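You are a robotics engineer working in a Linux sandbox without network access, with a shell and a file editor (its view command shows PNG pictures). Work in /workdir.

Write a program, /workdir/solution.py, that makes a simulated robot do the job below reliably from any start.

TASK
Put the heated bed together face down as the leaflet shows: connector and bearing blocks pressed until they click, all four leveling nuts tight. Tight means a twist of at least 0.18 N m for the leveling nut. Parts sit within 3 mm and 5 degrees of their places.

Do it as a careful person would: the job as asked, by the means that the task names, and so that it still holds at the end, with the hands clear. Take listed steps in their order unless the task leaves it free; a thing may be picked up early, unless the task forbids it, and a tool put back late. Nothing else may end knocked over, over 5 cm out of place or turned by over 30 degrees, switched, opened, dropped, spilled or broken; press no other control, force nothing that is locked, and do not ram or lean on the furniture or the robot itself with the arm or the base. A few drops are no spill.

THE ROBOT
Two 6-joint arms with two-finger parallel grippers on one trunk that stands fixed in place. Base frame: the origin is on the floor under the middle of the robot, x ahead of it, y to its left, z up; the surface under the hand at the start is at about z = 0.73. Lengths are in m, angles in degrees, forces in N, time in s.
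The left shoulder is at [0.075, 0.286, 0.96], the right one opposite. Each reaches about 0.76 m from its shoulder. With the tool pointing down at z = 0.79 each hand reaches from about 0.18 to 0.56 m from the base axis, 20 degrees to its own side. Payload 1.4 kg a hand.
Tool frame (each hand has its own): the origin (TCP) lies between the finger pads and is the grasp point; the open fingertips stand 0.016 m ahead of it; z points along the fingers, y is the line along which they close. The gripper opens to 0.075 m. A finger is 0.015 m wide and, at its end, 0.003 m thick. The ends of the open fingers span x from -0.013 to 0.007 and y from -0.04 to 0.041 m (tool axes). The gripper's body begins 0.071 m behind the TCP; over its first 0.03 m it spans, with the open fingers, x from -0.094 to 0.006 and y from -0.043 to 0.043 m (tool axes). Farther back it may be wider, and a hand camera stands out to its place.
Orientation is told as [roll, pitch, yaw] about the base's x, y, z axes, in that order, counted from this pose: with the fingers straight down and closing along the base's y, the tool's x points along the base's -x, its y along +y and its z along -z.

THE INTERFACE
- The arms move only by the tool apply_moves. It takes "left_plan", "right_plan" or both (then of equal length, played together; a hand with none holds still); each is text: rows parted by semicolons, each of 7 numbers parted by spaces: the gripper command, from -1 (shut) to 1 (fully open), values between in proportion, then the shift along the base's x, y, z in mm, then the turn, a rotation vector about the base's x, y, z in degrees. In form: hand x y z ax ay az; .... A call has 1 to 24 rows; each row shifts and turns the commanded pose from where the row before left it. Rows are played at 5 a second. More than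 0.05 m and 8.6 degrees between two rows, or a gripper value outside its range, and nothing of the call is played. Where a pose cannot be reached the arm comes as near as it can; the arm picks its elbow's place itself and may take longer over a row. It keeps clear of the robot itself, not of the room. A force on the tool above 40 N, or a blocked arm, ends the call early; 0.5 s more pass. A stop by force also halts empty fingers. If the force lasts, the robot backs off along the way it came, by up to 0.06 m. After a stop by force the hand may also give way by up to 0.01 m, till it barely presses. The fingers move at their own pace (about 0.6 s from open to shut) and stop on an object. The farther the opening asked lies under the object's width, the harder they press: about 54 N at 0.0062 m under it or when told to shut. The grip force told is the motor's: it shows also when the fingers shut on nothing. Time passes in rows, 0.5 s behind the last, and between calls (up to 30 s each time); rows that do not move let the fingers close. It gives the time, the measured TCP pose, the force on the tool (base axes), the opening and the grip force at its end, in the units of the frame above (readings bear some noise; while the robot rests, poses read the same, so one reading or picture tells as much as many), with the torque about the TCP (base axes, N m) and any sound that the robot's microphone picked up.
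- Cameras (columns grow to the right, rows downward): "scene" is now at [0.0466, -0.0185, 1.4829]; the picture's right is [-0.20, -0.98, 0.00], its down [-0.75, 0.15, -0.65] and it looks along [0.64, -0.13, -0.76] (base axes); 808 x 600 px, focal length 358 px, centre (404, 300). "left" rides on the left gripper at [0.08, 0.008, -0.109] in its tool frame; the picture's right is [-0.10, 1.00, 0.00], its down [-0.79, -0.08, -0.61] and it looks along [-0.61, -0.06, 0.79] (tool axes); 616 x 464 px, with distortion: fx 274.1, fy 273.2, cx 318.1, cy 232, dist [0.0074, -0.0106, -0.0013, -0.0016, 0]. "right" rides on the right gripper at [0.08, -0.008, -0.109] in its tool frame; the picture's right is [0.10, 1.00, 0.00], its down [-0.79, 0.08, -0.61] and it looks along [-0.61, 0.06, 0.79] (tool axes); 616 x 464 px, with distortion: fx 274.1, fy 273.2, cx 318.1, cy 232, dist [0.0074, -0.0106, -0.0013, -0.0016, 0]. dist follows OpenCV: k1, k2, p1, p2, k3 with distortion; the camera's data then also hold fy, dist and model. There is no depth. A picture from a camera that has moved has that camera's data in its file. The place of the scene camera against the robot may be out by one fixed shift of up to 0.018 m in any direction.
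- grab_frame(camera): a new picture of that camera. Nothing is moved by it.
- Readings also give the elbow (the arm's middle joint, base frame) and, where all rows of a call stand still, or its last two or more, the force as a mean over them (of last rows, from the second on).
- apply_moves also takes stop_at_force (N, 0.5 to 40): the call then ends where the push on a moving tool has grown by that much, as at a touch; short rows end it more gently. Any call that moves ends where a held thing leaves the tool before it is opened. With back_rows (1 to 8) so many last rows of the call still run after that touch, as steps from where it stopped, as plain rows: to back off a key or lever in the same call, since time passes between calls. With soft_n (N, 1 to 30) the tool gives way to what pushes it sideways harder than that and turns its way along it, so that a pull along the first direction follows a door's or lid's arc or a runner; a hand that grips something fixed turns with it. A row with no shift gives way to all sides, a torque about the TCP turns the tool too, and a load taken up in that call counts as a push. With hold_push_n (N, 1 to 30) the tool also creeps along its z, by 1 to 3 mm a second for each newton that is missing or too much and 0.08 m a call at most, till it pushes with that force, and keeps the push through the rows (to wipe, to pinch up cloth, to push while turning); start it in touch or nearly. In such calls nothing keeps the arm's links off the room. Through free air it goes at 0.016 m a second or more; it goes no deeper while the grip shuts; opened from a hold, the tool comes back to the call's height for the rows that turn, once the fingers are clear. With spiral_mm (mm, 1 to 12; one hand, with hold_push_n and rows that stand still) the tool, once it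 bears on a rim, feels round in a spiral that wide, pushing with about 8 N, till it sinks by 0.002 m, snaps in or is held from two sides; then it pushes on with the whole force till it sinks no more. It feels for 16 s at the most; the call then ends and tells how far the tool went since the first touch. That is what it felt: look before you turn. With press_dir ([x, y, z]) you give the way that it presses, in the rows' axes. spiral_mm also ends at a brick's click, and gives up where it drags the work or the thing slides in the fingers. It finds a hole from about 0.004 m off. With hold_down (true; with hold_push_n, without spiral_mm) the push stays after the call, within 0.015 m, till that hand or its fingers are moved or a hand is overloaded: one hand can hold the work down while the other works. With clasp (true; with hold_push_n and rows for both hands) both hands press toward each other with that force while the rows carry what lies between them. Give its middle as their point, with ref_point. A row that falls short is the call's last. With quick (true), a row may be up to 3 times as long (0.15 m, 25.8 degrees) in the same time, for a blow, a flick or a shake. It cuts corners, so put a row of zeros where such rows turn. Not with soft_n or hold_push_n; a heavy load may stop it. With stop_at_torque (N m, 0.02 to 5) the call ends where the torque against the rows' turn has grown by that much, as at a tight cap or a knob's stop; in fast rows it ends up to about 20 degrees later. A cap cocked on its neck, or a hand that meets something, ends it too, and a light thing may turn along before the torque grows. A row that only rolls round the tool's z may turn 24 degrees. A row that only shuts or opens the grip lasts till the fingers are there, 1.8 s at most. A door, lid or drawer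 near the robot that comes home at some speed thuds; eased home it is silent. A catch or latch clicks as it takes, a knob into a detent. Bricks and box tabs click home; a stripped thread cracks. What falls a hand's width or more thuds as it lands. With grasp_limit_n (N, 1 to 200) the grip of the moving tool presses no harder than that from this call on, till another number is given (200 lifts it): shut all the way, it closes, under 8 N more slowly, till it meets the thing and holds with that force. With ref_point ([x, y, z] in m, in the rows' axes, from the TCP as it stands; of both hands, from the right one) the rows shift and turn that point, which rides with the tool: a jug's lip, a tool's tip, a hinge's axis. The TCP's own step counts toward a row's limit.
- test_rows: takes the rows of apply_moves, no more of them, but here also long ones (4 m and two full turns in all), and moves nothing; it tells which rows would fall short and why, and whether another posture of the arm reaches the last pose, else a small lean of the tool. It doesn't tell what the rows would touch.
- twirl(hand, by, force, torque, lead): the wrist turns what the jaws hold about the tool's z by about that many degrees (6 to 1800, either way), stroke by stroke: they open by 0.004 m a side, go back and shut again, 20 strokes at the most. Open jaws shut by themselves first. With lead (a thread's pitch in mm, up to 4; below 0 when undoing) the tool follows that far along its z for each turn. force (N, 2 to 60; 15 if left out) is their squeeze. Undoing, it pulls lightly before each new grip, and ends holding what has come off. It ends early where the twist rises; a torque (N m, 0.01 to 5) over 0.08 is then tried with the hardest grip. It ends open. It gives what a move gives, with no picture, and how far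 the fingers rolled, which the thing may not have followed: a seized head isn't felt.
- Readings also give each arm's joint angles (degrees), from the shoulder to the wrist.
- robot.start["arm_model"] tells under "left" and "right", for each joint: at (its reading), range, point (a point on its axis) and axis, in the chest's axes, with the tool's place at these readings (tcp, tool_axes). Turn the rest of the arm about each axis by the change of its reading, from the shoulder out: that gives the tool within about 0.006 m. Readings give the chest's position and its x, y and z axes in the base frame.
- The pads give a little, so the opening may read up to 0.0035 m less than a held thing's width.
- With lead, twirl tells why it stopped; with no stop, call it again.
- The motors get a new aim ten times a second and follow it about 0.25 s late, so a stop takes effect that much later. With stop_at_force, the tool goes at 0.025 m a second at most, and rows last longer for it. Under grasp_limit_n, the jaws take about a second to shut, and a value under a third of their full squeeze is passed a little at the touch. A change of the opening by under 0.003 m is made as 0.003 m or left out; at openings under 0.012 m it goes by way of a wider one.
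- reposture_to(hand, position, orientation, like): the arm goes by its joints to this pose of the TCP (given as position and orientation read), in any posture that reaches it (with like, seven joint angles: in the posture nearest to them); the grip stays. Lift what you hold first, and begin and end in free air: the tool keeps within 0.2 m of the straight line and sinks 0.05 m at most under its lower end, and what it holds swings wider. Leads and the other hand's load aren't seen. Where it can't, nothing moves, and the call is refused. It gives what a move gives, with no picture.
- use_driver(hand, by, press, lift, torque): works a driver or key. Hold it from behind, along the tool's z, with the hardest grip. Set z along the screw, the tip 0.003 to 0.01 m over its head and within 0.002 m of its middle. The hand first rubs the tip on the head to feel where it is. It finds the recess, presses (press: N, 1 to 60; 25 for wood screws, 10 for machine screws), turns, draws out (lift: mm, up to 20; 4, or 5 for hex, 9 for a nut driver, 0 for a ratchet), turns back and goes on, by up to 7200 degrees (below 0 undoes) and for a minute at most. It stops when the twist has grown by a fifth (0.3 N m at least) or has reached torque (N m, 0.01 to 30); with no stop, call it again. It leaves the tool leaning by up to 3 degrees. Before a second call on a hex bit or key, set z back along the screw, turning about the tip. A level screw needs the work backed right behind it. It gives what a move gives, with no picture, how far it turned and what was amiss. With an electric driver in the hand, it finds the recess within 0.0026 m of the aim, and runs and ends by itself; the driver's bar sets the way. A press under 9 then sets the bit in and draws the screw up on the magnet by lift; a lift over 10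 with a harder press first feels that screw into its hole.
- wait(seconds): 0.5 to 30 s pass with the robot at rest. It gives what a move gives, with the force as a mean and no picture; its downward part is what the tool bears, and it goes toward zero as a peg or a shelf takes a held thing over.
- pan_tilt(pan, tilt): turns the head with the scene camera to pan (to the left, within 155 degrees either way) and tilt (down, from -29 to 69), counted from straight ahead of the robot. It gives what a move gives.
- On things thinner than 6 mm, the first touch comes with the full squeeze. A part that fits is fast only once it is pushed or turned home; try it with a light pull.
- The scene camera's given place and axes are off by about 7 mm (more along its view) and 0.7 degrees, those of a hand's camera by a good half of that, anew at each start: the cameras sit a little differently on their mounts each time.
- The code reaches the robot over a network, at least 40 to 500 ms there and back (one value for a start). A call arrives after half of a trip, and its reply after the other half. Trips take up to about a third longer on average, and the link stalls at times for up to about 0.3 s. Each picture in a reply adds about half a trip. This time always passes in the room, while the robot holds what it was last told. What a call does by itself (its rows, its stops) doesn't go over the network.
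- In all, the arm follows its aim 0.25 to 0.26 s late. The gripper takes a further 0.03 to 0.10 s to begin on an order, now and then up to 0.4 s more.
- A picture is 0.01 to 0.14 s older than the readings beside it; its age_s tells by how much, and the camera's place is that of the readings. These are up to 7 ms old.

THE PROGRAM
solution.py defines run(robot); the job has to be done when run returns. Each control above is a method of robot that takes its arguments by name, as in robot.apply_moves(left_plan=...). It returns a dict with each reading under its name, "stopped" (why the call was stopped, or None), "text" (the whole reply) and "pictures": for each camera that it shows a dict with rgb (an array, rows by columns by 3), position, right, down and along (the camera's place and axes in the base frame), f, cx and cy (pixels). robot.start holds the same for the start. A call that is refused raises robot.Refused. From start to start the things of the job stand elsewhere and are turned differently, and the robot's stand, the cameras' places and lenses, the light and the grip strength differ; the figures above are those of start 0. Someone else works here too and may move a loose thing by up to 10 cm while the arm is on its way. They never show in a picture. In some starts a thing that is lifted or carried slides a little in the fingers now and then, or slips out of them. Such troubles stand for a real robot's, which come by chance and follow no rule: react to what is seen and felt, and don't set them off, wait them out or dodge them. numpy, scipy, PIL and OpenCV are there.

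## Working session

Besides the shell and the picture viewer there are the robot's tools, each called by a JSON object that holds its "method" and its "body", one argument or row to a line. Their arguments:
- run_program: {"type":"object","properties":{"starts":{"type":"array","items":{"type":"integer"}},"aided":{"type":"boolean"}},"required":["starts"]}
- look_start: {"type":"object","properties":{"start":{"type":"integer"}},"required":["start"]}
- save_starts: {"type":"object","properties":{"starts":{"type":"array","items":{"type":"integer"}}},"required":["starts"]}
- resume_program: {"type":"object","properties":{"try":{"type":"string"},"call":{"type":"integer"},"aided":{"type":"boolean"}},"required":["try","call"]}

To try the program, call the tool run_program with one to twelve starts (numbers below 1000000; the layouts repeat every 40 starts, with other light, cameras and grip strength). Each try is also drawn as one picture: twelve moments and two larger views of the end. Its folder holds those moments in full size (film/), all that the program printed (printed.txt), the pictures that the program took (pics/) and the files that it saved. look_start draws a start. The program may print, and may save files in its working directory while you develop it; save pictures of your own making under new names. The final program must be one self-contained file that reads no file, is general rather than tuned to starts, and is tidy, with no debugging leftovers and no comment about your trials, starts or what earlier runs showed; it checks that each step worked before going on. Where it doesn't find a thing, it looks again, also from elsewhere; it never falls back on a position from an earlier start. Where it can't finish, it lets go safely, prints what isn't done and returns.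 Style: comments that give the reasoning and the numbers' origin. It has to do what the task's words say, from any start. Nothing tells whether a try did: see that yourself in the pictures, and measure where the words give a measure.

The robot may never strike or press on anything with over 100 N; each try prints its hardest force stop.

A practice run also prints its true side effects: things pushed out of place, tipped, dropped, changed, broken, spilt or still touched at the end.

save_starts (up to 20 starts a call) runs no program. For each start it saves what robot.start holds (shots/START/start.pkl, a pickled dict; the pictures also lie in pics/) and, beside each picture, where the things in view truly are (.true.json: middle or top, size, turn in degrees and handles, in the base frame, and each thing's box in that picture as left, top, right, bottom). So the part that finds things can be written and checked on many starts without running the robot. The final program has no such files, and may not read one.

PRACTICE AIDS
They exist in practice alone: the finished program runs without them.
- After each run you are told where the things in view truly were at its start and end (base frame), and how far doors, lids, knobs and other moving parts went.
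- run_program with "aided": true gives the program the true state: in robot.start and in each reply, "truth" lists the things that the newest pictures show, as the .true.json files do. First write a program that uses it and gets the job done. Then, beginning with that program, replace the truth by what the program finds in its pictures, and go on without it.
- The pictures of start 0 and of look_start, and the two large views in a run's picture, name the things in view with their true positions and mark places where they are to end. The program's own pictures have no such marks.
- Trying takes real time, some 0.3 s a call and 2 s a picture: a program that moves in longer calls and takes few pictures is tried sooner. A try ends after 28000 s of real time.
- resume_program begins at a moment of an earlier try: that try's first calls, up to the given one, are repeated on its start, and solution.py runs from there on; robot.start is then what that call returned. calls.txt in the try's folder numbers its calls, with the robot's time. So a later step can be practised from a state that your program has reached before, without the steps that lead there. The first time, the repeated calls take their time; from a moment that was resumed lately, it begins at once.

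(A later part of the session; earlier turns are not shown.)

{"method": "run_program", "body": {
  "starts": [2,6,7,12,13,14,17,18,20,22],
  "aided": true
}}

```text
start 2: the program ran to its end; ended at 1775 s after 1038 calls; force stops 1, the hardest at 43 N; side effects: none; picture: runs/035_start2/film.png
truly, at the start (base frame, m): heated bed plate middle [0.512, -0.072, 0.76], turned 109.0 degrees; strain relief middle [0.367, 0.06, 0.741], turned 46.0 degrees; tall bed spacer middle [0.338, 0.165, 0.739], turned 30.0 degrees; tall bed spacer middle [0.444, 0.172, 0.751], turned -34.0 degrees; short bed spacer middle [0.335, 0.231, 0.736], turned 39.0 degrees; tall bed spacer middle [0.5, 0.057, 0.751], turned -160.0 degrees; bed carriage middle [0.602, 0.165, 0.756], turned -90.0 degrees; heater connector middle [0.471, 0.122, 0.748], turned -104.0 degrees; linear bearing block middle [0.445, -0.2, 0.754], turned -90.0 degrees; linear bearing block middle [0.597, -0.252, 0.754], turned 173.0 degrees; leveling nut middle [0.651, -0.065, 0.748], turned -166.0 degrees; leveling nut middle [0.414, -0.362, 0.748], turned -30.0 degrees; leveling nut middle [0.354, -0.228, 0.736], turned 12.0 degrees; leveling nut middle [0.486, -0.319, 0.748], turned -18.0 degrees; orange cloth middle [0.528, 0.466, 0.748], its own corners [[0.634, 0.489, 0.731], [0.527, 0.495, 0.731], [0.462, 0.396, 0.744], [0.57, 0.521, 0.732]], 25% lying open; green work board middle [0.54, -0.05, 0.74], turned -90.0 degrees
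truly, at the end (base frame, m): heated bed plate middle [0.465, -0.187, 0.76], turned 97.0 degrees; strain relief middle [0.4, -0.238, 0.755], turned 96.0 degrees; tall bed spacer middle [0.526, -0.236, 0.758], turned 8.0 degrees; tall bed spacer middle [0.513, -0.127, 0.758], turned -59.0 degrees; bed carriage middle [0.464, -0.187, 0.772], turned -83.0 degrees; heater connector middle [0.404, -0.189, 0.76], turned -84.0 degrees; linear bearing block middle [0.462, -0.165, 0.784], turned -84.0 degrees; linear bearing block middle [0.467, -0.209, 0.783], turned 96.0 degrees; leveling nut middle [0.651, -0.065, 0.748], turned -166.0 degrees; leveling nut middle [0.414, -0.362, 0.748], turned -30.0 degrees; leveling nut middle [0.416, -0.248, 0.777], turned -63.0 degrees; leveling nut middle [0.486, -0.319, 0.748], turned -18.0 degrees; green work board middle [0.54, -0.05, 0.74], turned -90.0 degrees; orange cloth middle [0.528, 0.465, 0.748], its own corners [[0.634, 0.489, 0.731], [0.527, 0.495, 0.731], [0.456, 0.391, 0.736], [0.57, 0.521, 0.732]], 25% lying open; hex key middle [0.49, 0.77, 0.862], turned -90.0 degrees; red parts tray middle [0.58, 0.69, 0.873], turned -90.0 degrees
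enough

start 6: the program ran to its end; ended at 1335 s after 852 calls; force stops 0; side effects: none; picture: runs/035_start6/film.png
truly, at the start (base frame, m): heated bed plate middle [0.586, 0.058, 0.76], turned 81.0 degrees; strain relief middle [0.458, 0.23, 0.748], turned -141.0 degrees; tall bed spacer middle [0.399, 0.398, 0.751], turned -132.0 degrees; tall bed spacer middle [0.471, 0.094, 0.751], turned -14.0 degrees; short bed spacer middle [0.295, 0.342, 0.736], turned -89.0 degrees; tall bed spacer middle [0.379, 0.198, 0.738], turned -90.0 degrees; bed carriage middle [0.602, 0.265, 0.756], turned -90.0 degrees; heater connector middle [0.537, 0.171, 0.748], turned -8.0 degrees; linear bearing block middle [0.558, -0.1, 0.754], turned 55.0 degrees; linear bearing block middle [0.487, -0.237, 0.754], turned 116.0 degrees; leveling nut middle [0.454, -0.035, 0.748], turned 104.0 degrees; leveling nut middle [0.431, -0.23, 0.748], turned -161.0 degrees; leveling nut middle [0.38, -0.098, 0.741], turned 168.0 degrees; leveling nut middle [0.464, -0.162, 0.748], turned -56.0 degrees; green work board middle [0.54, 0.05, 0.74], turned -90.0 degrees
truly, at the end (base frame, m): heated bed plate middle [0.46, 0.097, 0.76], turned 90.0 degrees; strain relief middle [0.39, 0.054, 0.755], turned 89.0 degrees; short bed spacer middle [0.405, 0.042, 0.76], turned 140.0 degrees; tall bed spacer middle [0.514, 0.041, 0.758], turned 99.0 degrees; bed carriage middle [0.459, 0.097, 0.772], turned -90.0 degrees; heater connector middle [0.4, 0.103, 0.76], turned 89.0 degrees; linear bearing block middle [0.459, 0.075, 0.783], turned 89.0 degrees; linear bearing block middle [0.459, 0.119, 0.784], turned -90.0 degrees; leveling nut middle [0.404, 0.042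, 0.777], turned 55.0 degrees; leveling nut middle [0.431, -0.23, 0.748], turned -161.0 degrees; leveling nut middle [0.379, -0.098, 0.741], turned 168.0 degrees; leveling nut middle [0.464, -0.162, 0.748], turned -56.0 degrees; green work board middle [0.54, 0.05, 0.74], turned -90.0 degrees; heated bed leaflet middle [0.844, -0.019, 0.863], turned -86.0 degrees
enough

start 7: the program ran to its end; ended at 806 s after 384 calls; force stops 0; side effects: none; picture: runs/035_start7/film.png
truly, at the start (base frame, m): heated bed plate middle [0.53, -0.004, 0.76], turned 2.0 degrees; strain relief middle [0.382, 0.195, 0.748], turned 136.0 degrees; tall bed spacer middle [0.516, 0.36, 0.739], turned -16.0 degrees; tall bed spacer middle [0.46, 0.108, 0.751], turned -76.0 degrees; short bed spacer middle [0.477, 0.339, 0.748], turned 96.0 degrees; tall bed spacer middle [0.36, 0.055, 0.751], turned 86.0 degrees; bed carriage middle [0.552, 0.215, 0.756], turned -90.0 degrees; heater connector middle [0.528, 0.111, 0.748], turned -83.0 degrees; linear bearing block middle [0.387, -0.02, 0.754], turned 145.0 degrees; linear bearing block middle [0.393, -0.314, 0.754], turned 142.0 degrees; leveling nut middle [0.306, -0.045, 0.736], turned -55.0 degrees; leveling nut middle [0.527, -0.293, 0.748], turned -47.0 degrees; leveling nut middle [0.311, -0.137, 0.736], turned -109.0 degrees; leveling nut middle [0.352, -0.218, 0.748], turned -124.0 degrees; green work board middle [0.49, 0.0, 0.74], turned -90.0 degrees
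truly, at the end (base frame, m): heated bed plate middle [0.53, -0.004, 0.76], turned 2.0 degrees; strain relief middle [0.382, 0.195, 0.748], turned 136.0 degrees; tall bed spacer middle [0.516, 0.36, 0.739], turned -16.0 degrees; tall bed spacer middle [0.46, 0.108, 0.751], turned -76.0 degrees; short bed spacer middle [0.477, 0.339, 0.748], turned 96.0 degrees; tall bed spacer middle [0.36, 0.055, 0.751], turned 86.0 degrees; bed carriage middle [0.552, 0.215, 0.756], turned -90.0 degrees; heater connector middle [0.528, 0.111, 0.748], turned -83.0 degrees; linear bearing block middle [0.387, -0.02, 0.754], turned 145.0 degrees; linear bearing block middle [0.393, -0.314, 0.754], turned 142.0 degrees; leveling nut middle [0.306, -0.045, 0.736], turned -55.0 degrees; leveling nut middle [0.527, -0.293, 0.748], turned -47.0 degrees; leveling nut middle [0.311, -0.137, 0.736], turned -109.0 degrees; leveling nut middle [0.352, -0.218, 0.748], turned -124.0 degrees; orange cloth middle [0.478, 0.516, 0.748], its own corners [[0.584, 0.539, 0.731], [0.477, 0.545, 0.731], [0.412, 0.446, 0.744], [0.52, 0.571, 0.732]], 25% lying open; red parts tray middle [0.53, 0.74, 0.873], turned -90.0 degrees
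Stopped, because the work board is not to be seen.
Not done: 1 x strain relief, 1 x connector, 1 x short spacer, 3 x tall spacer, 1 x carriage, 2 x bearing block, 4 x leveling nut.

start 12: the program ran to its end; ended at 1442 s after 894 calls; force stops 0; side effects: none; picture: runs/035_start12/film.png
truly, at the start (base frame, m): heated bed plate middle [0.534, 0.01, 0.76], turned -23.0 degrees; strain relief middle [0.391, 0.16, 0.748], turned -55.0 degrees; tall bed spacer middle [0.584, 0.345, 0.751], turned 50.0 degrees; tall bed spacer middle [0.401, 0.031, 0.751], turned -62.0 degrees; short bed spacer middle [0.315, 0.219, 0.736], turned -2.0 degrees; tall bed spacer middle [0.44, 0.238, 0.751], turned -19.0 degrees; bed carriage middle [0.602, 0.215, 0.756], turned -90.0 degrees; heater connector middle [0.469, 0.134, 0.748], turned 137.0 degrees; linear bearing block middle [0.67, -0.071, 0.754], turned 149.0 degrees; linear bearing block middle [0.492, -0.31, 0.754], turned -130.0 degrees; leveling nut middle [0.519, -0.144, 0.748], turned -70.0 degrees; leveling nut middle [0.401, -0.239, 0.748], turned 6.0 degrees; leveling nut middle [0.396, -0.028, 0.748], turned 33.0 degrees; leveling nut middle [0.602, -0.308, 0.748], turned 15.0 degrees; green work board middle [0.54, 0.0, 0.74], turned -90.0 degrees
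truly, at the end (base frame, m): heated bed plate middle [0.478, -0.165, 0.76], turned -16.0 degrees; strain relief middle [0.457, -0.085, 0.755], turned -18.0 degrees; tall bed spacer middle [0.546, -0.127, 0.758], turned -89.0 degrees; short bed spacer middle [0.44, -0.097, 0.76], turned -29.0 degrees; tall bed spacer middle [0.515, -0.233, 0.758], turned -64.0 degrees; bed carriage middle [0.478, -0.165, 0.772], turned 164.0 degrees; heater connector middle [0.5, -0.109, 0.76], turned -17.0 degrees; linear bearing block middle [0.457, -0.158, 0.783], turned 163.0 degrees; linear bearing block middle [0.499, -0.171, 0.784], turned 163.0 degrees; leveling nut middle [0.322, 0.075, 0.736], turned -53.0 degrees; leveling nut middle [0.309, -0.014, 0.736], turned 61.0 degrees; leveling nut middle [0.441, -0.097, 0.777], turned -56.0 degrees; leveling nut middle [0.602, -0.308, 0.748], turned 15.0 degrees; green work board middle [0.54, 0.0, 0.74], turned -90.0 degrees; orange cloth middle [0.528, 0.516, 0.748], its own corners [[0.634, 0.539, 0.731], [0.527, 0.545, 0.731], [0.462, 0.446, 0.744], [0.57, 0.571, 0.732]], 25% lying open; heated bed leaflet middle [0.825, -0.11, 0.863], turned -93.0 degrees
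enough

start 13: the program ran to its end; ended at 2358 s after 1383 calls; force stops 0; side effects: none; picture: runs/035_start13/film.png
truly, at the start (base frame, m): heated bed plate middle [0.505, -0.1, 0.76], turned -90.0 degrees; strain relief middle [0.393, 0.148, 0.748], turned -152.0 degrees; tall bed spacer middle [0.294, 0.002, 0.739], turned -165.0 degrees; tall bed spacer middle [0.403, 0.036, 0.751], turned -84.0 degrees; short bed spacer middle [0.448, 0.249, 0.748], turned 44.0 degrees; tall bed spacer middle [0.435, 0.006, 0.751], turned -19.0 degrees; bed carriage middle [0.552, 0.115, 0.756], turned -90.0 degrees; heater connector middle [0.418, 0.071, 0.748], turned 28.0 degrees; linear bearing block middle [0.328, -0.159, 0.75], turned 70.0 degrees; leveling nut middle [0.389, -0.139, 0.748], turned 121.0 degrees; leveling nut middle [0.492, -0.384, 0.748], turned -34.0 degrees; leveling nut middle [0.611, -0.217, 0.748], turned -179.0 degrees; leveling nut middle [0.345, -0.355, 0.748], turned -64.0 degrees; green work board middle [0.49, -0.1, 0.74], turned -90.0 degrees; orange cloth middle [0.478, 0.416, 0.748], its own corners [[0.584, 0.439, 0.731], [0.477, 0.445, 0.731], [0.412, 0.346, 0.744], [0.52, 0.471, 0.732]], 25% lying open; red parts tray middle [0.53, 0.64, 0.873], turned -90.0 degrees
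truly, at the end (base frame, m): heated bed plate middle [0.506, -0.09, 0.76], turned -101.0 degrees; strain relief middle [0.582, -0.06, 0.755], turned -100.0 degrees; tall bed spacer middle [0.442, -0.134, 0.758], turned 141.0 degrees; tall bed spacer middle [0.462, -0.026, 0.758], turned -110.0 degrees; short bed spacer middle [0.57, -0.046, 0.76], turned 16.0 degrees; tall bed spacer middle [0.55, -0.154, 0.758], turned -48.0 degrees; bed carriage middle [0.506, -0.09, 0.772], turned -100.0 degrees; heater connector middle [0.564, -0.106, 0.76], turned 78.0 degrees; linear bearing block middle [0.51, -0.068, 0.784], turned 80.0 degrees; linear bearing block middle [0.502, -0.112, 0.784], turned 78.0 degrees; leveling nut middle [0.492, -0.384, 0.748], turned -34.0 degrees; leveling nut middle [0.57, -0.046, 0.777], turned 126.0 degrees; green work board middle [0.49, -0.1, 0.74], turned -90.0 degrees; heated bed leaflet middle [0.78, -0.054, 0.863], turned -89.0 degrees; orange cloth middle [0.478, 0.416, 0.748], its own corners [[0.584, 0.439, 0.731], [0.477, 0.445, 0.731], [0.412, 0.346, 0.744], [0.52, 0.471, 0.732]], 25% lying open; hex key middle [0.44, 0.72, 0.862], turned -90.0 degrees
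enough

start 14: the program ran to its end; ended at 1457 s after 843 calls; force stops 0; side effects: none; picture: runs/035_start14/film.png
truly, at the start (base frame, m): heated bed plate middle [0.571, 0.018, 0.76], turned 180.0 degrees; strain relief middle [0.413, 0.097, 0.748], turned -91.0 degrees; tall bed spacer middle [0.3, 0.289, 0.739], turned -107.0 degrees; tall bed spacer middle [0.345, 0.145, 0.751], turned -156.0 degrees; short bed spacer middle [0.408, 0.413, 0.736], turned 40.0 degrees; tall bed spacer middle [0.453, 0.173, 0.751], turned 168.0 degrees; bed carriage middle [0.552, 0.265, 0.756], turned -90.0 degrees; heater connector middle [0.373, 0.181, 0.748], turned -5.0 degrees; linear bearing block middle [0.32, -0.013, 0.742], turned -25.0 degrees; linear bearing block middle [0.532, -0.172, 0.754], turned -34.0 degrees; leveling nut middle [0.403, 0.038, 0.748], turned -178.0 degrees; leveling nut middle [0.334, -0.192, 0.746], turned -148.0 degrees; leveling nut middle [0.594, -0.095, 0.748], turned -65.0 degrees; leveling nut middle [0.573, -0.252, 0.748], turned 63.0 degrees; green work board middle [0.49, 0.05, 0.74], turned -90.0 degrees
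truly, at the end (base frame, m): heated bed plate middle [0.451, 0.013, 0.76], turned 178.0 degrees; strain relief middle [0.491, -0.059, 0.755], turned 178.0 degrees; tall bed spacer middle [0.508, 0.065, 0.758], turned 159.0 degrees; tall bed spacer middle [0.394, -0.04, 0.758], turned -166.0 degrees; short bed spacer middle [0.503, -0.044, 0.76], turned -149.0 degrees; tall bed spacer middle [0.398, 0.07, 0.758], turned 146.0 degrees; bed carriage middle [0.45, 0.013, 0.772], turned -2.0 degrees; heater connector middle [0.443, -0.047, 0.76], turned 176.0 degrees; linear bearing block middle [0.472, 0.013, 0.783], turned 176.0 degrees; linear bearing block middle [0.428, 0.014, 0.784], turned -2.0 degrees; leveling nut middle [0.431, 0.33, 0.748], turned -117.0 degrees; leveling nut middle [0.334, -0.191, 0.745], turned -146.0 degrees; leveling nut middle [0.503, -0.045, 0.777], turned -126.0 degrees; leveling nut middle [0.39, -0.256, 0.748], turned -76.0 degrees; green work board middle [0.49, 0.05, 0.74], turned -90.0 degrees; heated bed leaflet middle [0.803, 0.079, 0.863], turned -88.0 degrees
enough

start 17: the program ran to its end; ended at 1974 s after 1129 calls; force stops 0; side effects: none; picture: runs/035_start17/film.png
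truly, at the start (base frame, m): heated bed plate middle [0.51, 0.025, 0.76], turned 169.0 degrees; strain relief middle [0.41, 0.178, 0.748], turned -143.0 degrees; tall bed spacer middle [0.292, 0.313, 0.739], turned -15.0 degrees; tall bed spacer middle [0.356, 0.13, 0.751], turned -70.0 degrees; short bed spacer middle [0.245, 0.262, 0.736], turned -6.0 degrees; tall bed spacer middle [0.345, 0.255, 0.751], turned -11.0 degrees; bed carriage middle [0.552, 0.215, 0.756], turned -90.0 degrees; heater connector middle [0.365, 0.049, 0.748], turned 50.0 degrees; linear bearing block middle [0.314, -0.122, 0.743], turned 25.0 degrees; linear bearing block middle [0.476, -0.257, 0.754], turned -111.0 degrees; leveling nut middle [0.375, -0.005, 0.748], turned 103.0 degrees; leveling nut middle [0.374, -0.308, 0.748], turned 104.0 degrees; leveling nut middle [0.431, -0.156, 0.748], turned -2.0 degrees; leveling nut middle [0.573, -0.307, 0.748], turned 71.0 degrees; green work board middle [0.49, 0.0, 0.74], turned -90.0 degrees
truly, at the end (base frame, m): heated bed plate middle [0.437, 0.008, 0.76], turned 175.0 degrees; strain relief middle [0.474, -0.065, 0.755], turned 174.0 degrees; tall bed spacer middle [0.497, 0.058, 0.758], turned -86.0 degrees; tall bed spacer middle [0.378, -0.042, 0.758], turned -110.0 degrees; short bed spacer middle [0.487, -0.051, 0.76], turned -47.0 degrees; tall bed spacer middle [0.386, 0.067, 0.758], turned -46.0 degrees; bed carriage middle [0.436, 0.009, 0.772], turned -5.0 degrees; heater connector middle [0.426, -0.051, 0.76], turned 174.0 degrees; linear bearing block middle [0.414, 0.011, 0.783], turned 175.0 degrees; linear bearing block middle [0.458, 0.007, 0.783], turned 174.0 degrees; leveling nut middle [0.27, 0.001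, 0.736], turned 118.0 degrees; leveling nut middle [0.374, -0.308, 0.748], turned 104.0 degrees; leveling nut middle [0.487, -0.051, 0.777], turned -51.0 degrees; leveling nut middle [0.573, -0.307, 0.748], turned 71.0 degrees; green work board middle [0.49, 0.0, 0.74], turned -90.0 degrees; orange cloth middle [0.478, 0.516, 0.748], its own corners [[0.584, 0.539, 0.731], [0.477, 0.545, 0.731], [0.412, 0.446, 0.744], [0.52, 0.571, 0.732]], 25% lying open
enough

start 18: the program ran to its end; ended at 2191 s after 1088 calls; force stops 0; side effects: none; picture: runs/035_start18/film.png
truly, at the start (base frame, m): heated bed plate middle [0.512, -0.049, 0.76], turned -2.0 degrees; strain relief middle [0.363, 0.138, 0.748], turned 93.0 degrees; tall bed spacer middle [0.253, 0.24, 0.739], turned 99.0 degrees; tall bed spacer middle [0.404, -0.007, 0.751], turned 99.0 degrees; short bed spacer middle [0.238, 0.117, 0.736], turned -114.0 degrees; tall bed spacer middle [0.346, 0.064, 0.751], turned -116.0 degrees; bed carriage middle [0.507, 0.156, 0.756], turned -90.0 degrees; heater connector middle [0.391, 0.059, 0.748], turned -109.0 degrees; linear bearing block middle [0.25, -0.066, 0.742], turned 136.0 degrees; linear bearing block middle [0.488, -0.338, 0.754], turned -87.0 degrees; leveling nut middle [0.315, -0.041, 0.748], turned 24.0 degrees; leveling nut middle [0.395, -0.305, 0.748], turned 97.0 degrees; leveling nut middle [0.282, -0.163, 0.741], turned 67.0 degrees; leveling nut middle [0.331, -0.342, 0.748], turned 52.0 degrees; green work board middle [0.443, -0.058, 0.74], turned -90.0 degrees; orange cloth middle [0.428, 0.466, 0.748], its own corners [[0.534, 0.489, 0.731], [0.427, 0.496, 0.731], [0.362, 0.396, 0.744], [0.47,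 0.521, 0.732]], 25% lying open
truly, at the end (base frame, m): heated bed plate middle [0.459, -0.16, 0.76], turned 4.0 degrees; strain relief middle [0.411, -0.094, 0.755], turned 3.0 degrees; tall bed spacer middle [0.51, -0.101, 0.758], turned 80.0 degrees; bed carriage middle [0.459, -0.161, 0.772], turned -176.0 degrees; heater connector middle [0.46, -0.1, 0.76], turned 3.0 degrees; linear bearing block middle [0.481, -0.159, 0.784], turned 4.0 degrees; linear bearing block middle [0.437, -0.162, 0.783], turned 5.0 degrees; leveling nut middle [0.401, -0.109, 0.777], turned -27.0 degrees; leveling nut middle [0.395, -0.305, 0.748], turned 97.0 degrees; leveling nut middle [0.277, -0.162, 0.74], turned 66.0 degrees; leveling nut middle [0.331, -0.342, 0.748], turned 52.0 degrees; green work board middle [0.443, -0.058, 0.74], turned -90.0 degrees; orange cloth middle [0.428, 0.466, 0.748], its own corners [[0.534, 0.489, 0.731], [0.427, 0.496, 0.731], [0.362, 0.396, 0.744], [0.47, 0.521, 0.732]], 25% lying open; red parts tray middle [0.48, 0.69, 0.873], turned -90.0 degrees; heated bed leaflet middle [0.753, -0.074, 0.863], turned -88.0 degrees; hex key middle [0.39, 0.77, 0.862], turned -90.0 degrees
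enough

start 20: the program ran to its end; ended at 1480 s after 722 calls; force stops 0; side effects: none; picture: runs/035_start20/film.png
truly, at the start (base frame, m): heated bed plate middle [0.564, 0.001, 0.76], turned 88.0 degrees; strain relief middle [0.431, 0.233, 0.748], turned -45.0 degrees; tall bed spacer middle [0.301, 0.206, 0.739], turned -88.0 degrees; tall bed spacer middle [0.394, 0.08, 0.751], turned -170.0 degrees; short bed spacer middle [0.288, 0.401, 0.736], turned -166.0 degrees; tall bed spacer middle [0.351, 0.318, 0.751], turned -13.0 degrees; bed carriage middle [0.552, 0.265, 0.756], turned -90.0 degrees; heater connector middle [0.405, 0.31, 0.748], turned -49.0 degrees; linear bearing block middle [0.376, -0.029, 0.754], turned -102.0 degrees; linear bearing block middle [0.624, -0.266, 0.754], turned -10.0 degrees; leveling nut middle [0.51, -0.121, 0.748], turned 85.0 degrees; leveling nut middle [0.545, -0.214, 0.748], turned -176.0 degrees; leveling nut middle [0.366, 0.029, 0.748], turned -35.0 degrees; leveling nut middle [0.417, -0.154, 0.748], turned 27.0 degrees; green work board middle [0.49, 0.05, 0.74], turned -90.0 degrees
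truly, at the end (base frame, m): heated bed plate middle [0.45, 0.088, 0.76], turned 85.0 degrees; strain relief middle [0.376, 0.05, 0.755], turned 84.0 degrees; tall bed spacer middle [0.5, 0.027, 0.758], turned -156.0 degrees; short bed spacer middle [0.391, 0.037, 0.76], turned 65.0 degrees; tall bed spacer middle [0.509, 0.137, 0.758], turned -59.0 degrees; bed carriage middle [0.449, 0.087, 0.772], turned -95.0 degrees; heater connector middle [0.39, 0.098, 0.76], turned 85.0 degrees; linear bearing block middle [0.447, 0.065, 0.783], turned -96.0 degrees; linear bearing block middle [0.451, 0.109, 0.783], turned 84.0 degrees; leveling nut middle [0.51, -0.121, 0.748], turned 85.0 degrees; leveling nut middle [0.545, -0.214, 0.748], turned -176.0 degrees; leveling nut middle [0.45, -0.237, 0.748], turned -87.0 degrees; leveling nut middle [0.39, 0.038, 0.777], turned -16.0 degrees; green work board middle [0.49, 0.05, 0.74], turned -90.0 degrees; heated bed leaflet middle [0.807, 0.025, 0.863], turned -89.0 degrees
enough

start 22: the program ran to its end; ended at 1674 s after 867 calls; force stops 0; side effects: none; picture: runs/035_start22/film.png
truly, at the start (base frame, m): heated bed plate middle [0.549, 0.053, 0.76], turned 155.0 degrees; strain relief middle [0.336, 0.191, 0.748], turned 10.0 degrees; tall bed spacer middle [0.472, 0.398, 0.751], turned -122.0 degrees; tall bed spacer middle [0.322, 0.118, 0.738], turned -90.0 degrees; short bed spacer middle [0.487, 0.437, 0.736], turned -117.0 degrees; tall bed spacer middle [0.321, 0.246, 0.738], turned 91.0 degrees; bed carriage middle [0.552, 0.265, 0.756], turned -90.0 degrees; heater connector middle [0.386, 0.23, 0.748], turned -127.0 degrees; linear bearing block middle [0.403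, 0.063, 0.754], turned 51.0 degrees; linear bearing block middle [0.536, -0.252, 0.754], turned 2.0 degrees; leveling nut middle [0.469, -0.088, 0.748], turned -10.0 degrees; leveling nut middle [0.461, -0.245, 0.748], turned 73.0 degrees; leveling nut middle [0.373, 0.001, 0.748], turned 86.0 degrees; leveling nut middle [0.448, -0.18, 0.748], turned 176.0 degrees; green work board middle [0.49, 0.05, 0.74], turned -90.0 degrees
truly, at the end (base frame, m): heated bed plate middle [0.438, 0.095, 0.76], turned 148.0 degrees; strain relief middle [0.438, 0.013, 0.755], turned 147.0 degrees; tall bed spacer middle [0.362, 0.077, 0.758], turned -148.0 degrees; short bed spacer middle [0.456, 0.019, 0.76], turned -176.0 degrees; bed carriage middle [0.437, 0.095, 0.772], turned -32.0 degrees; heater connector middle [0.402, 0.046, 0.76], turned 147.0 degrees; linear bearing block middle [0.456, 0.083, 0.783], turned 149.0 degrees; linear bearing block middle [0.419, 0.107, 0.784], turned -32.0 degrees; leveling nut middle [0.469, -0.088, 0.748], turned -10.0 degrees; leveling nut middle [0.461, -0.245, 0.748], turned 73.0 degrees; leveling nut middle [0.456, 0.019, 0.777], turned 97.0 degrees; leveling nut middle [0.448, -0.18, 0.748], turned 176.0 degrees; green work board middle [0.49, 0.05, 0.74], turned -90.0 degrees; heated bed leaflet middle [0.784, 0.077, 0.863], turned -84.0 degrees
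enough
```

```bash
cd /workdir; for n in 2 6 7 12 13 14 17 18 20 22; do echo "## $n: $(grep SAVED runs/035_start$n/log.txt | awk '{printf "%s ",$2}')"; grep "TROUBLE\|CRASH\|SKIP" runs/035_start$n/log.txt | cut -c1-170 | uniq | head -7; grep TEXT runs/035_start$n/log.txt | grep -v "heard: snap'\]$\|torque against\|twist" | cut -c1-150 | head -4; done
```

```text
## 2: c00_155 c01_225 c02_309 c03_337 c04_368 c05_398 c06_431 c07_517 c07_788 c08_826 c09_860 c10_1038 
TROUBLE the bearing block does not go on @ do do mount put_on fit_block start_on 1223.6 assemble do
TEXT #559 923.0 apply_moves ['stopped in row 3 (right hand): the arm was blocked; the commanded pose is now the measured one']
TEXT #603 991.7 apply_moves ['stopped in row 3 (right hand): the arm was blocked; the commanded pose is now the measured one']
TEXT #604 993.5 apply_moves ['stopped in row 5 (right hand): the force on the tool passed its limit at 43 N (the readings are from after the stop); th
TEXT #683 1118.2 apply_moves ['stopped in row 3 (right hand): the arm was blocked; the commanded pose is now the measured one']
## 6: c00_180 c01_217 c02_307 c03_346 c04_377 c05_404 c06_495 c07_538 c08_571 c09_617 c10_852 
TEXT #725 1154.8 apply_moves ['stopped in row 4 (left hand): the torque grew by the amount asked; the commanded pose is now the measured one']
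TEXT #777 1227.9 apply_moves ['stopped in row 4 (left hand): the torque grew by the amount asked; the commanded pose is now the measured one']
TEXT #830 1306.0 apply_moves ['stopped in row 17 (left hand): the torque grew by the amount asked; the commanded pose is now the measured one']
## 7: 
TROUBLE the work board is not to be seen 84.9 assemble calibrate note_board find_board
TROUBLE the work board is not to be seen 174.7 assemble calibrate note_board find_board
TROUBLE the work board is not to be seen 266.0 assemble calibrate note_board find_board
TROUBLE the work board is not to be seen 355.4 assemble calibrate note_board find_board
TROUBLE the work board is not to be seen 445.0 assemble calibrate note_board find_board
TROUBLE the work board is not to be seen 534.5 assemble calibrate note_board find_board
TROUBLE the work board is not to be seen 621.8 assemble calibrate note_board find_board
## 12: c00_209 c00_289 c01_344 c02_460 c03_495 c04_523 c05_554 c06_589 c07_654 c08_691 c09_724 c10_894 
TROUBLE the strain relief has slipped out of the fingers @ do do mount put_on fit_relief start_on line_up look 475.5 assemble do
TEXT #256 467.3 apply_moves ['stopped in row 5 (right hand): the held thing left the tool; the commanded pose is now the measured one']
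TEXT #868 1407.7 apply_moves ['stopped in row 24 (right hand): the torque grew by the amount asked; the commanded pose is now the measured one']
## 13: c00_176 c01_253 c02_357 c03_413 c04_442 c05_472 c06_504 c06_550 c07_602 c07_880 c08_960 c08_1004 c09_1049 c10_1383 
TROUBLE the right arm was stopped on its way: stopped in row 17 (right hand): the held thing left the tool; the commanded pose is now the measured one 271.2 assemble make
TROUBLE the carriage has slipped out of the fingers @ do do mount put_on fit_carriage start_on line_up look 910.2 assemble do
TROUBLE the bed plate is no longer where it was @ do do mount put_on fit_block start_on line_up 1416.3 assemble do
TROUBLE the right arm was stopped on its way: stopped in row 6 (right hand): the held thing left the tool; the commanded pose is now the measured one @ do do mount set_do
TEXT #131 271.2 apply_moves ['stopped in row 17 (right hand): the held thing left the tool; the commanded pose is now the measured one']
TEXT #516 905.3 apply_moves ['stopped in row 5 (left hand): the held thing left the tool; the commanded pose is now the measured one']
TEXT #641 1110.1 apply_moves ['stopped in row 3 (right hand): the arm was blocked; the commanded pose is now the measured one']
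TEXT #660 1136.9 apply_moves ['stopped in row 3 (right hand): the arm was blocked; the commanded pose is now the measured one']
## 14: c00_214 c01_277 c02_342 c03_430 c04_461 c05_492 c06_531 c07_565 c08_619 c09_650 c10_843 
TEXT #813 1418.5 apply_moves ['stopped in row 11 (right hand): the torque grew by the amount asked; the commanded pose is now the measured one']
## 17: c00_184 c01_219 c02_307 c03_362 c04_393 c05_429 c06_466 c07_495 c07_736 c08_839 c09_918 c10_1129 
TROUBLE the bearing block does not go on @ do do mount put_on fit_block start_on 1179.6 assemble do
TEXT #526 929.8 apply_moves ['stopped in row 3 (right hand): the arm was blocked; the commanded pose is now the measured one']
TEXT #527 931.6 apply_moves ['stopped in row 6 (right hand): the arm was blocked; the commanded pose is now the measured one']
TEXT #543 951.9 apply_moves ['stopped in row 3 (right hand): the arm was blocked; the commanded pose is now the measured one']
TEXT #544 953.7 apply_moves ['stopped in row 6 (right hand): the arm was blocked; the commanded pose is now the measured one']
## 18: c00_132 c01_168 c02_274 c03_319 c04_348 c05_376 c06_453 c07_502 c07_766 c08_807 c09_881 c09_925 c10_1088 
TROUBLE the bearing block does not go on @ do do mount put_on fit_block start_on 1396.5 assemble do
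TROUBLE the leveling nut has slipped out of the fingers @ do do mount put_on fit_nut start_on line_up look 1722.1 assemble do
TEXT #529 1050.4 apply_moves ['stopped in row 3 (right hand): the arm was blocked; the commanded pose is now the measured one']
TEXT #546 1080.7 apply_moves ['stopped in row 3 (right hand): the arm was blocked; the commanded pose is now the measured one']
TEXT #579 1139.4 apply_moves ['stopped in row 3 (right hand): the arm was blocked; the commanded pose is now the measured one']
TEXT #599 1171.0 apply_moves ['stopped in row 3 (right hand): the arm was blocked; the commanded pose is now the measured one']
## 20: c00_181 c01_258 c02_327 c03_359 c04_393 c05_420 c06_450 c07_482 c08_512 c09_545 c10_722 
TEXT #698 1443.5 apply_moves ['stopped in row 4 (left hand): the torque grew by the amount asked; the commanded pose is now the measured one']
## 22: c00_159 c01_199 c01_260 c02_328 c03_366 c04_392 c05_473 c06_566 c07_599 c08_636 c09_684 c10_867 
TROUBLE the connector is no longer where it was @ do do mount take 491.4 assemble do
TEXT #837 1633.5 apply_moves ['stopped in row 3 (left hand): the torque grew by the amount asked; the commanded pose is now the measured one']
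```

```bash
cd /workdir; ls runs/035_start7/pics/*.png | head -24 | xargs -n1 basename | tr '\n' ' '; python3 - <<'E'
import cv2,glob,numpy as np,os
fs=sorted(glob.glob('/workdir/runs/035_start7/pics/*.png'),key=lambda f:int(os.path.basename(f).split('_')[0]))
ims=[cv2.resize(cv2.imread(fs[i]),(410,308)) for i in (3,4,7,13,16,19)]
cv2.imwrite('/workdir/tmp/m.jpg',np.vstack([np.hstack(ims[:3]),np.hstack(ims[3:])]))
E
head -30 runs/035_start7/gauge.txt | cut -c1-120
```

```text
000_left.png 000_right.png 000_scene.png 005_scene.png 008_left.png 010_left.png 014_left.png 016_left.png 019_left.png 023_left.png 025_left.png 028_left.png 030_left.png 034_right.png 037_right.png 039_right.png 042_right.png 044_right.png 048_right.png 051_right.png 053_right.png 056_right.png 060_scene.png 063_left.png left 12.7  False 167 161 166 blur 35.24 chi 2.31 [ 1.8  5.  -3.4  0.2 -0.5  3.9] 0 
left 17.0  False 145 155 157 blur 7.11 chi 5.23 [ 3.4 10.1  3.9 -0.4 -0.1  0.2] 0 
left 23.9  False 186 178 184 blur 5.54 chi 5.39 [ 2.2 -2.4 -1.9  1.1 -0.1 -0. ] 0 
left 23.9  False 186 177 184 blur 5.54 chi 5.39 [ 2.2 -2.4 -1.9  1.2 -0.1 -0. ] 0 drawn
left 26.9  False 192 186 192 blur 1.97 chi 2.27 [-0.1 -1.1  0.3 -0.1 -0.1 -0. ] 0 
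left 29.8  False 148 141 144 blur 1.36 chi 9.57 [-0.6 -2.4 -1.4  0.2 -0.   0.2] 0 
left 36.5  False 192 188 192 blur 0.88 chi 10.69 [-1.5  0.  -0.4  0.1 -0.1  0. ] 0 
left 38.9  False 174 169 175 blur 0.76 chi 6.14 [ 1.2  0.1 -0.5 -0.   0.1  0.2] 0 
left 42.4  False 185 185 188 blur 0.68 chi 5.99 [-0.3 -0.6  0.2  0.1 -0.1  0.1] 0 
left 46.2  False 192 187 192 blur 0.57 chi 0.73 [-0.2  0.  -0.   0.  -0.   0. ] 0 
right 54.7  False 171 162 176 blur 30.41 chi 11.3 [-5.6 -6.6 11.1  3.   0.5 -4.6] 0 
right 54.7  False 171 162 176 blur 30.41 chi 11.29 [-5.6 -6.6 11.1  3.   0.5 -4.6] 0 drawn
right 58.4  False 163 147 163 blur 5.29 chi 4.21 [ 5.6 -0.   1.5 -0.5  0.6  0.5] 0 
right 58.4  False 163 147 163 blur 5.29 chi 4.22 [ 5.6 -0.   1.5 -0.5  0.6  0.5] 0 drawn
right 61.8  False 175 155 175 blur 2.66 chi 2.83 [0.8 0.2 2.1 0.  0.1 0. ] 0 
right 65.1  False 125 124 126 blur 2.6 chi 7.86 [-1.2  2.   0.7 -0.2  0.1  0.2] 0 
right 68.2  False 155 149 163 blur 0.99 chi 6.54 [ 0.5  0.4  1.3  0.2  0.1 -0.1] 0 
right 75.2  False 154 140 152 blur 1.03 chi 8.39 [ 1.3 -1.3 -1.6  0.   0.2 -0.1] 0 
right 78.9  False 140 131 139 blur 0.84 chi 8.93 [ 0.3  1.7  0.4 -0.2  0.1  0.1] 0 
right 82.4  False 160 140 160 blur 0.94 chi 2.27 [-0.4 -0.4  0.4  0.   0.  -0. ] 0 
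right 84.9  False 192 170 192 blur 0.67 chi 8.11 [ 0.7 -0.4 -0.1 -0.1  0.1 -0.1] 0 
left 50.7  False 177 172 177 blur 35.37 chi 0.01 [ 0.7  0.4 -0.2 -0.   0.1 -0.1] 0 
left 50.7  False 156 155 157 blur 7.22 chi 0.68 [-0.1  1.3  0.6 -0.  -0.2  0.1] 0 
left 50.7  False 188 177 184 blur 5.68 chi 1.14 [-1.6 -0.5 -0.7  0.1 -0.1 -0.2] 0 
left 50.7  False 188 177 184 blur 5.68 chi 1.14 [-1.6 -0.5 -0.7  0.1 -0.1 -0.2] 0 drawn
left 50.7  False 192 186 192 blur 1.97 chi 3.65 [-1.  -0.4 -0.2  0.  -0.1 -0.1] 0 
left 50.7  False 146 142 144 blur 1.33 chi 5.29 [ 0.3 -1.8 -0.6  0.1  0.   0.2] 0 
left 50.7  False 192 188 192 blur 0.87 chi 10.29 [-1.4 -0.3 -0.6  0.2 -0.1  0. ] 0 
left 50.7  False 192 186 192 blur 0.75 chi 6.0 [ 1.  -0.2 -0.6 -0.   0.1  0.1] 0 
left 50.7  False 192 189 192 blur 0.67 chi 9.16 [-0.3 -0.9  0.2  0.2 -0.1  0.1] 0 
```

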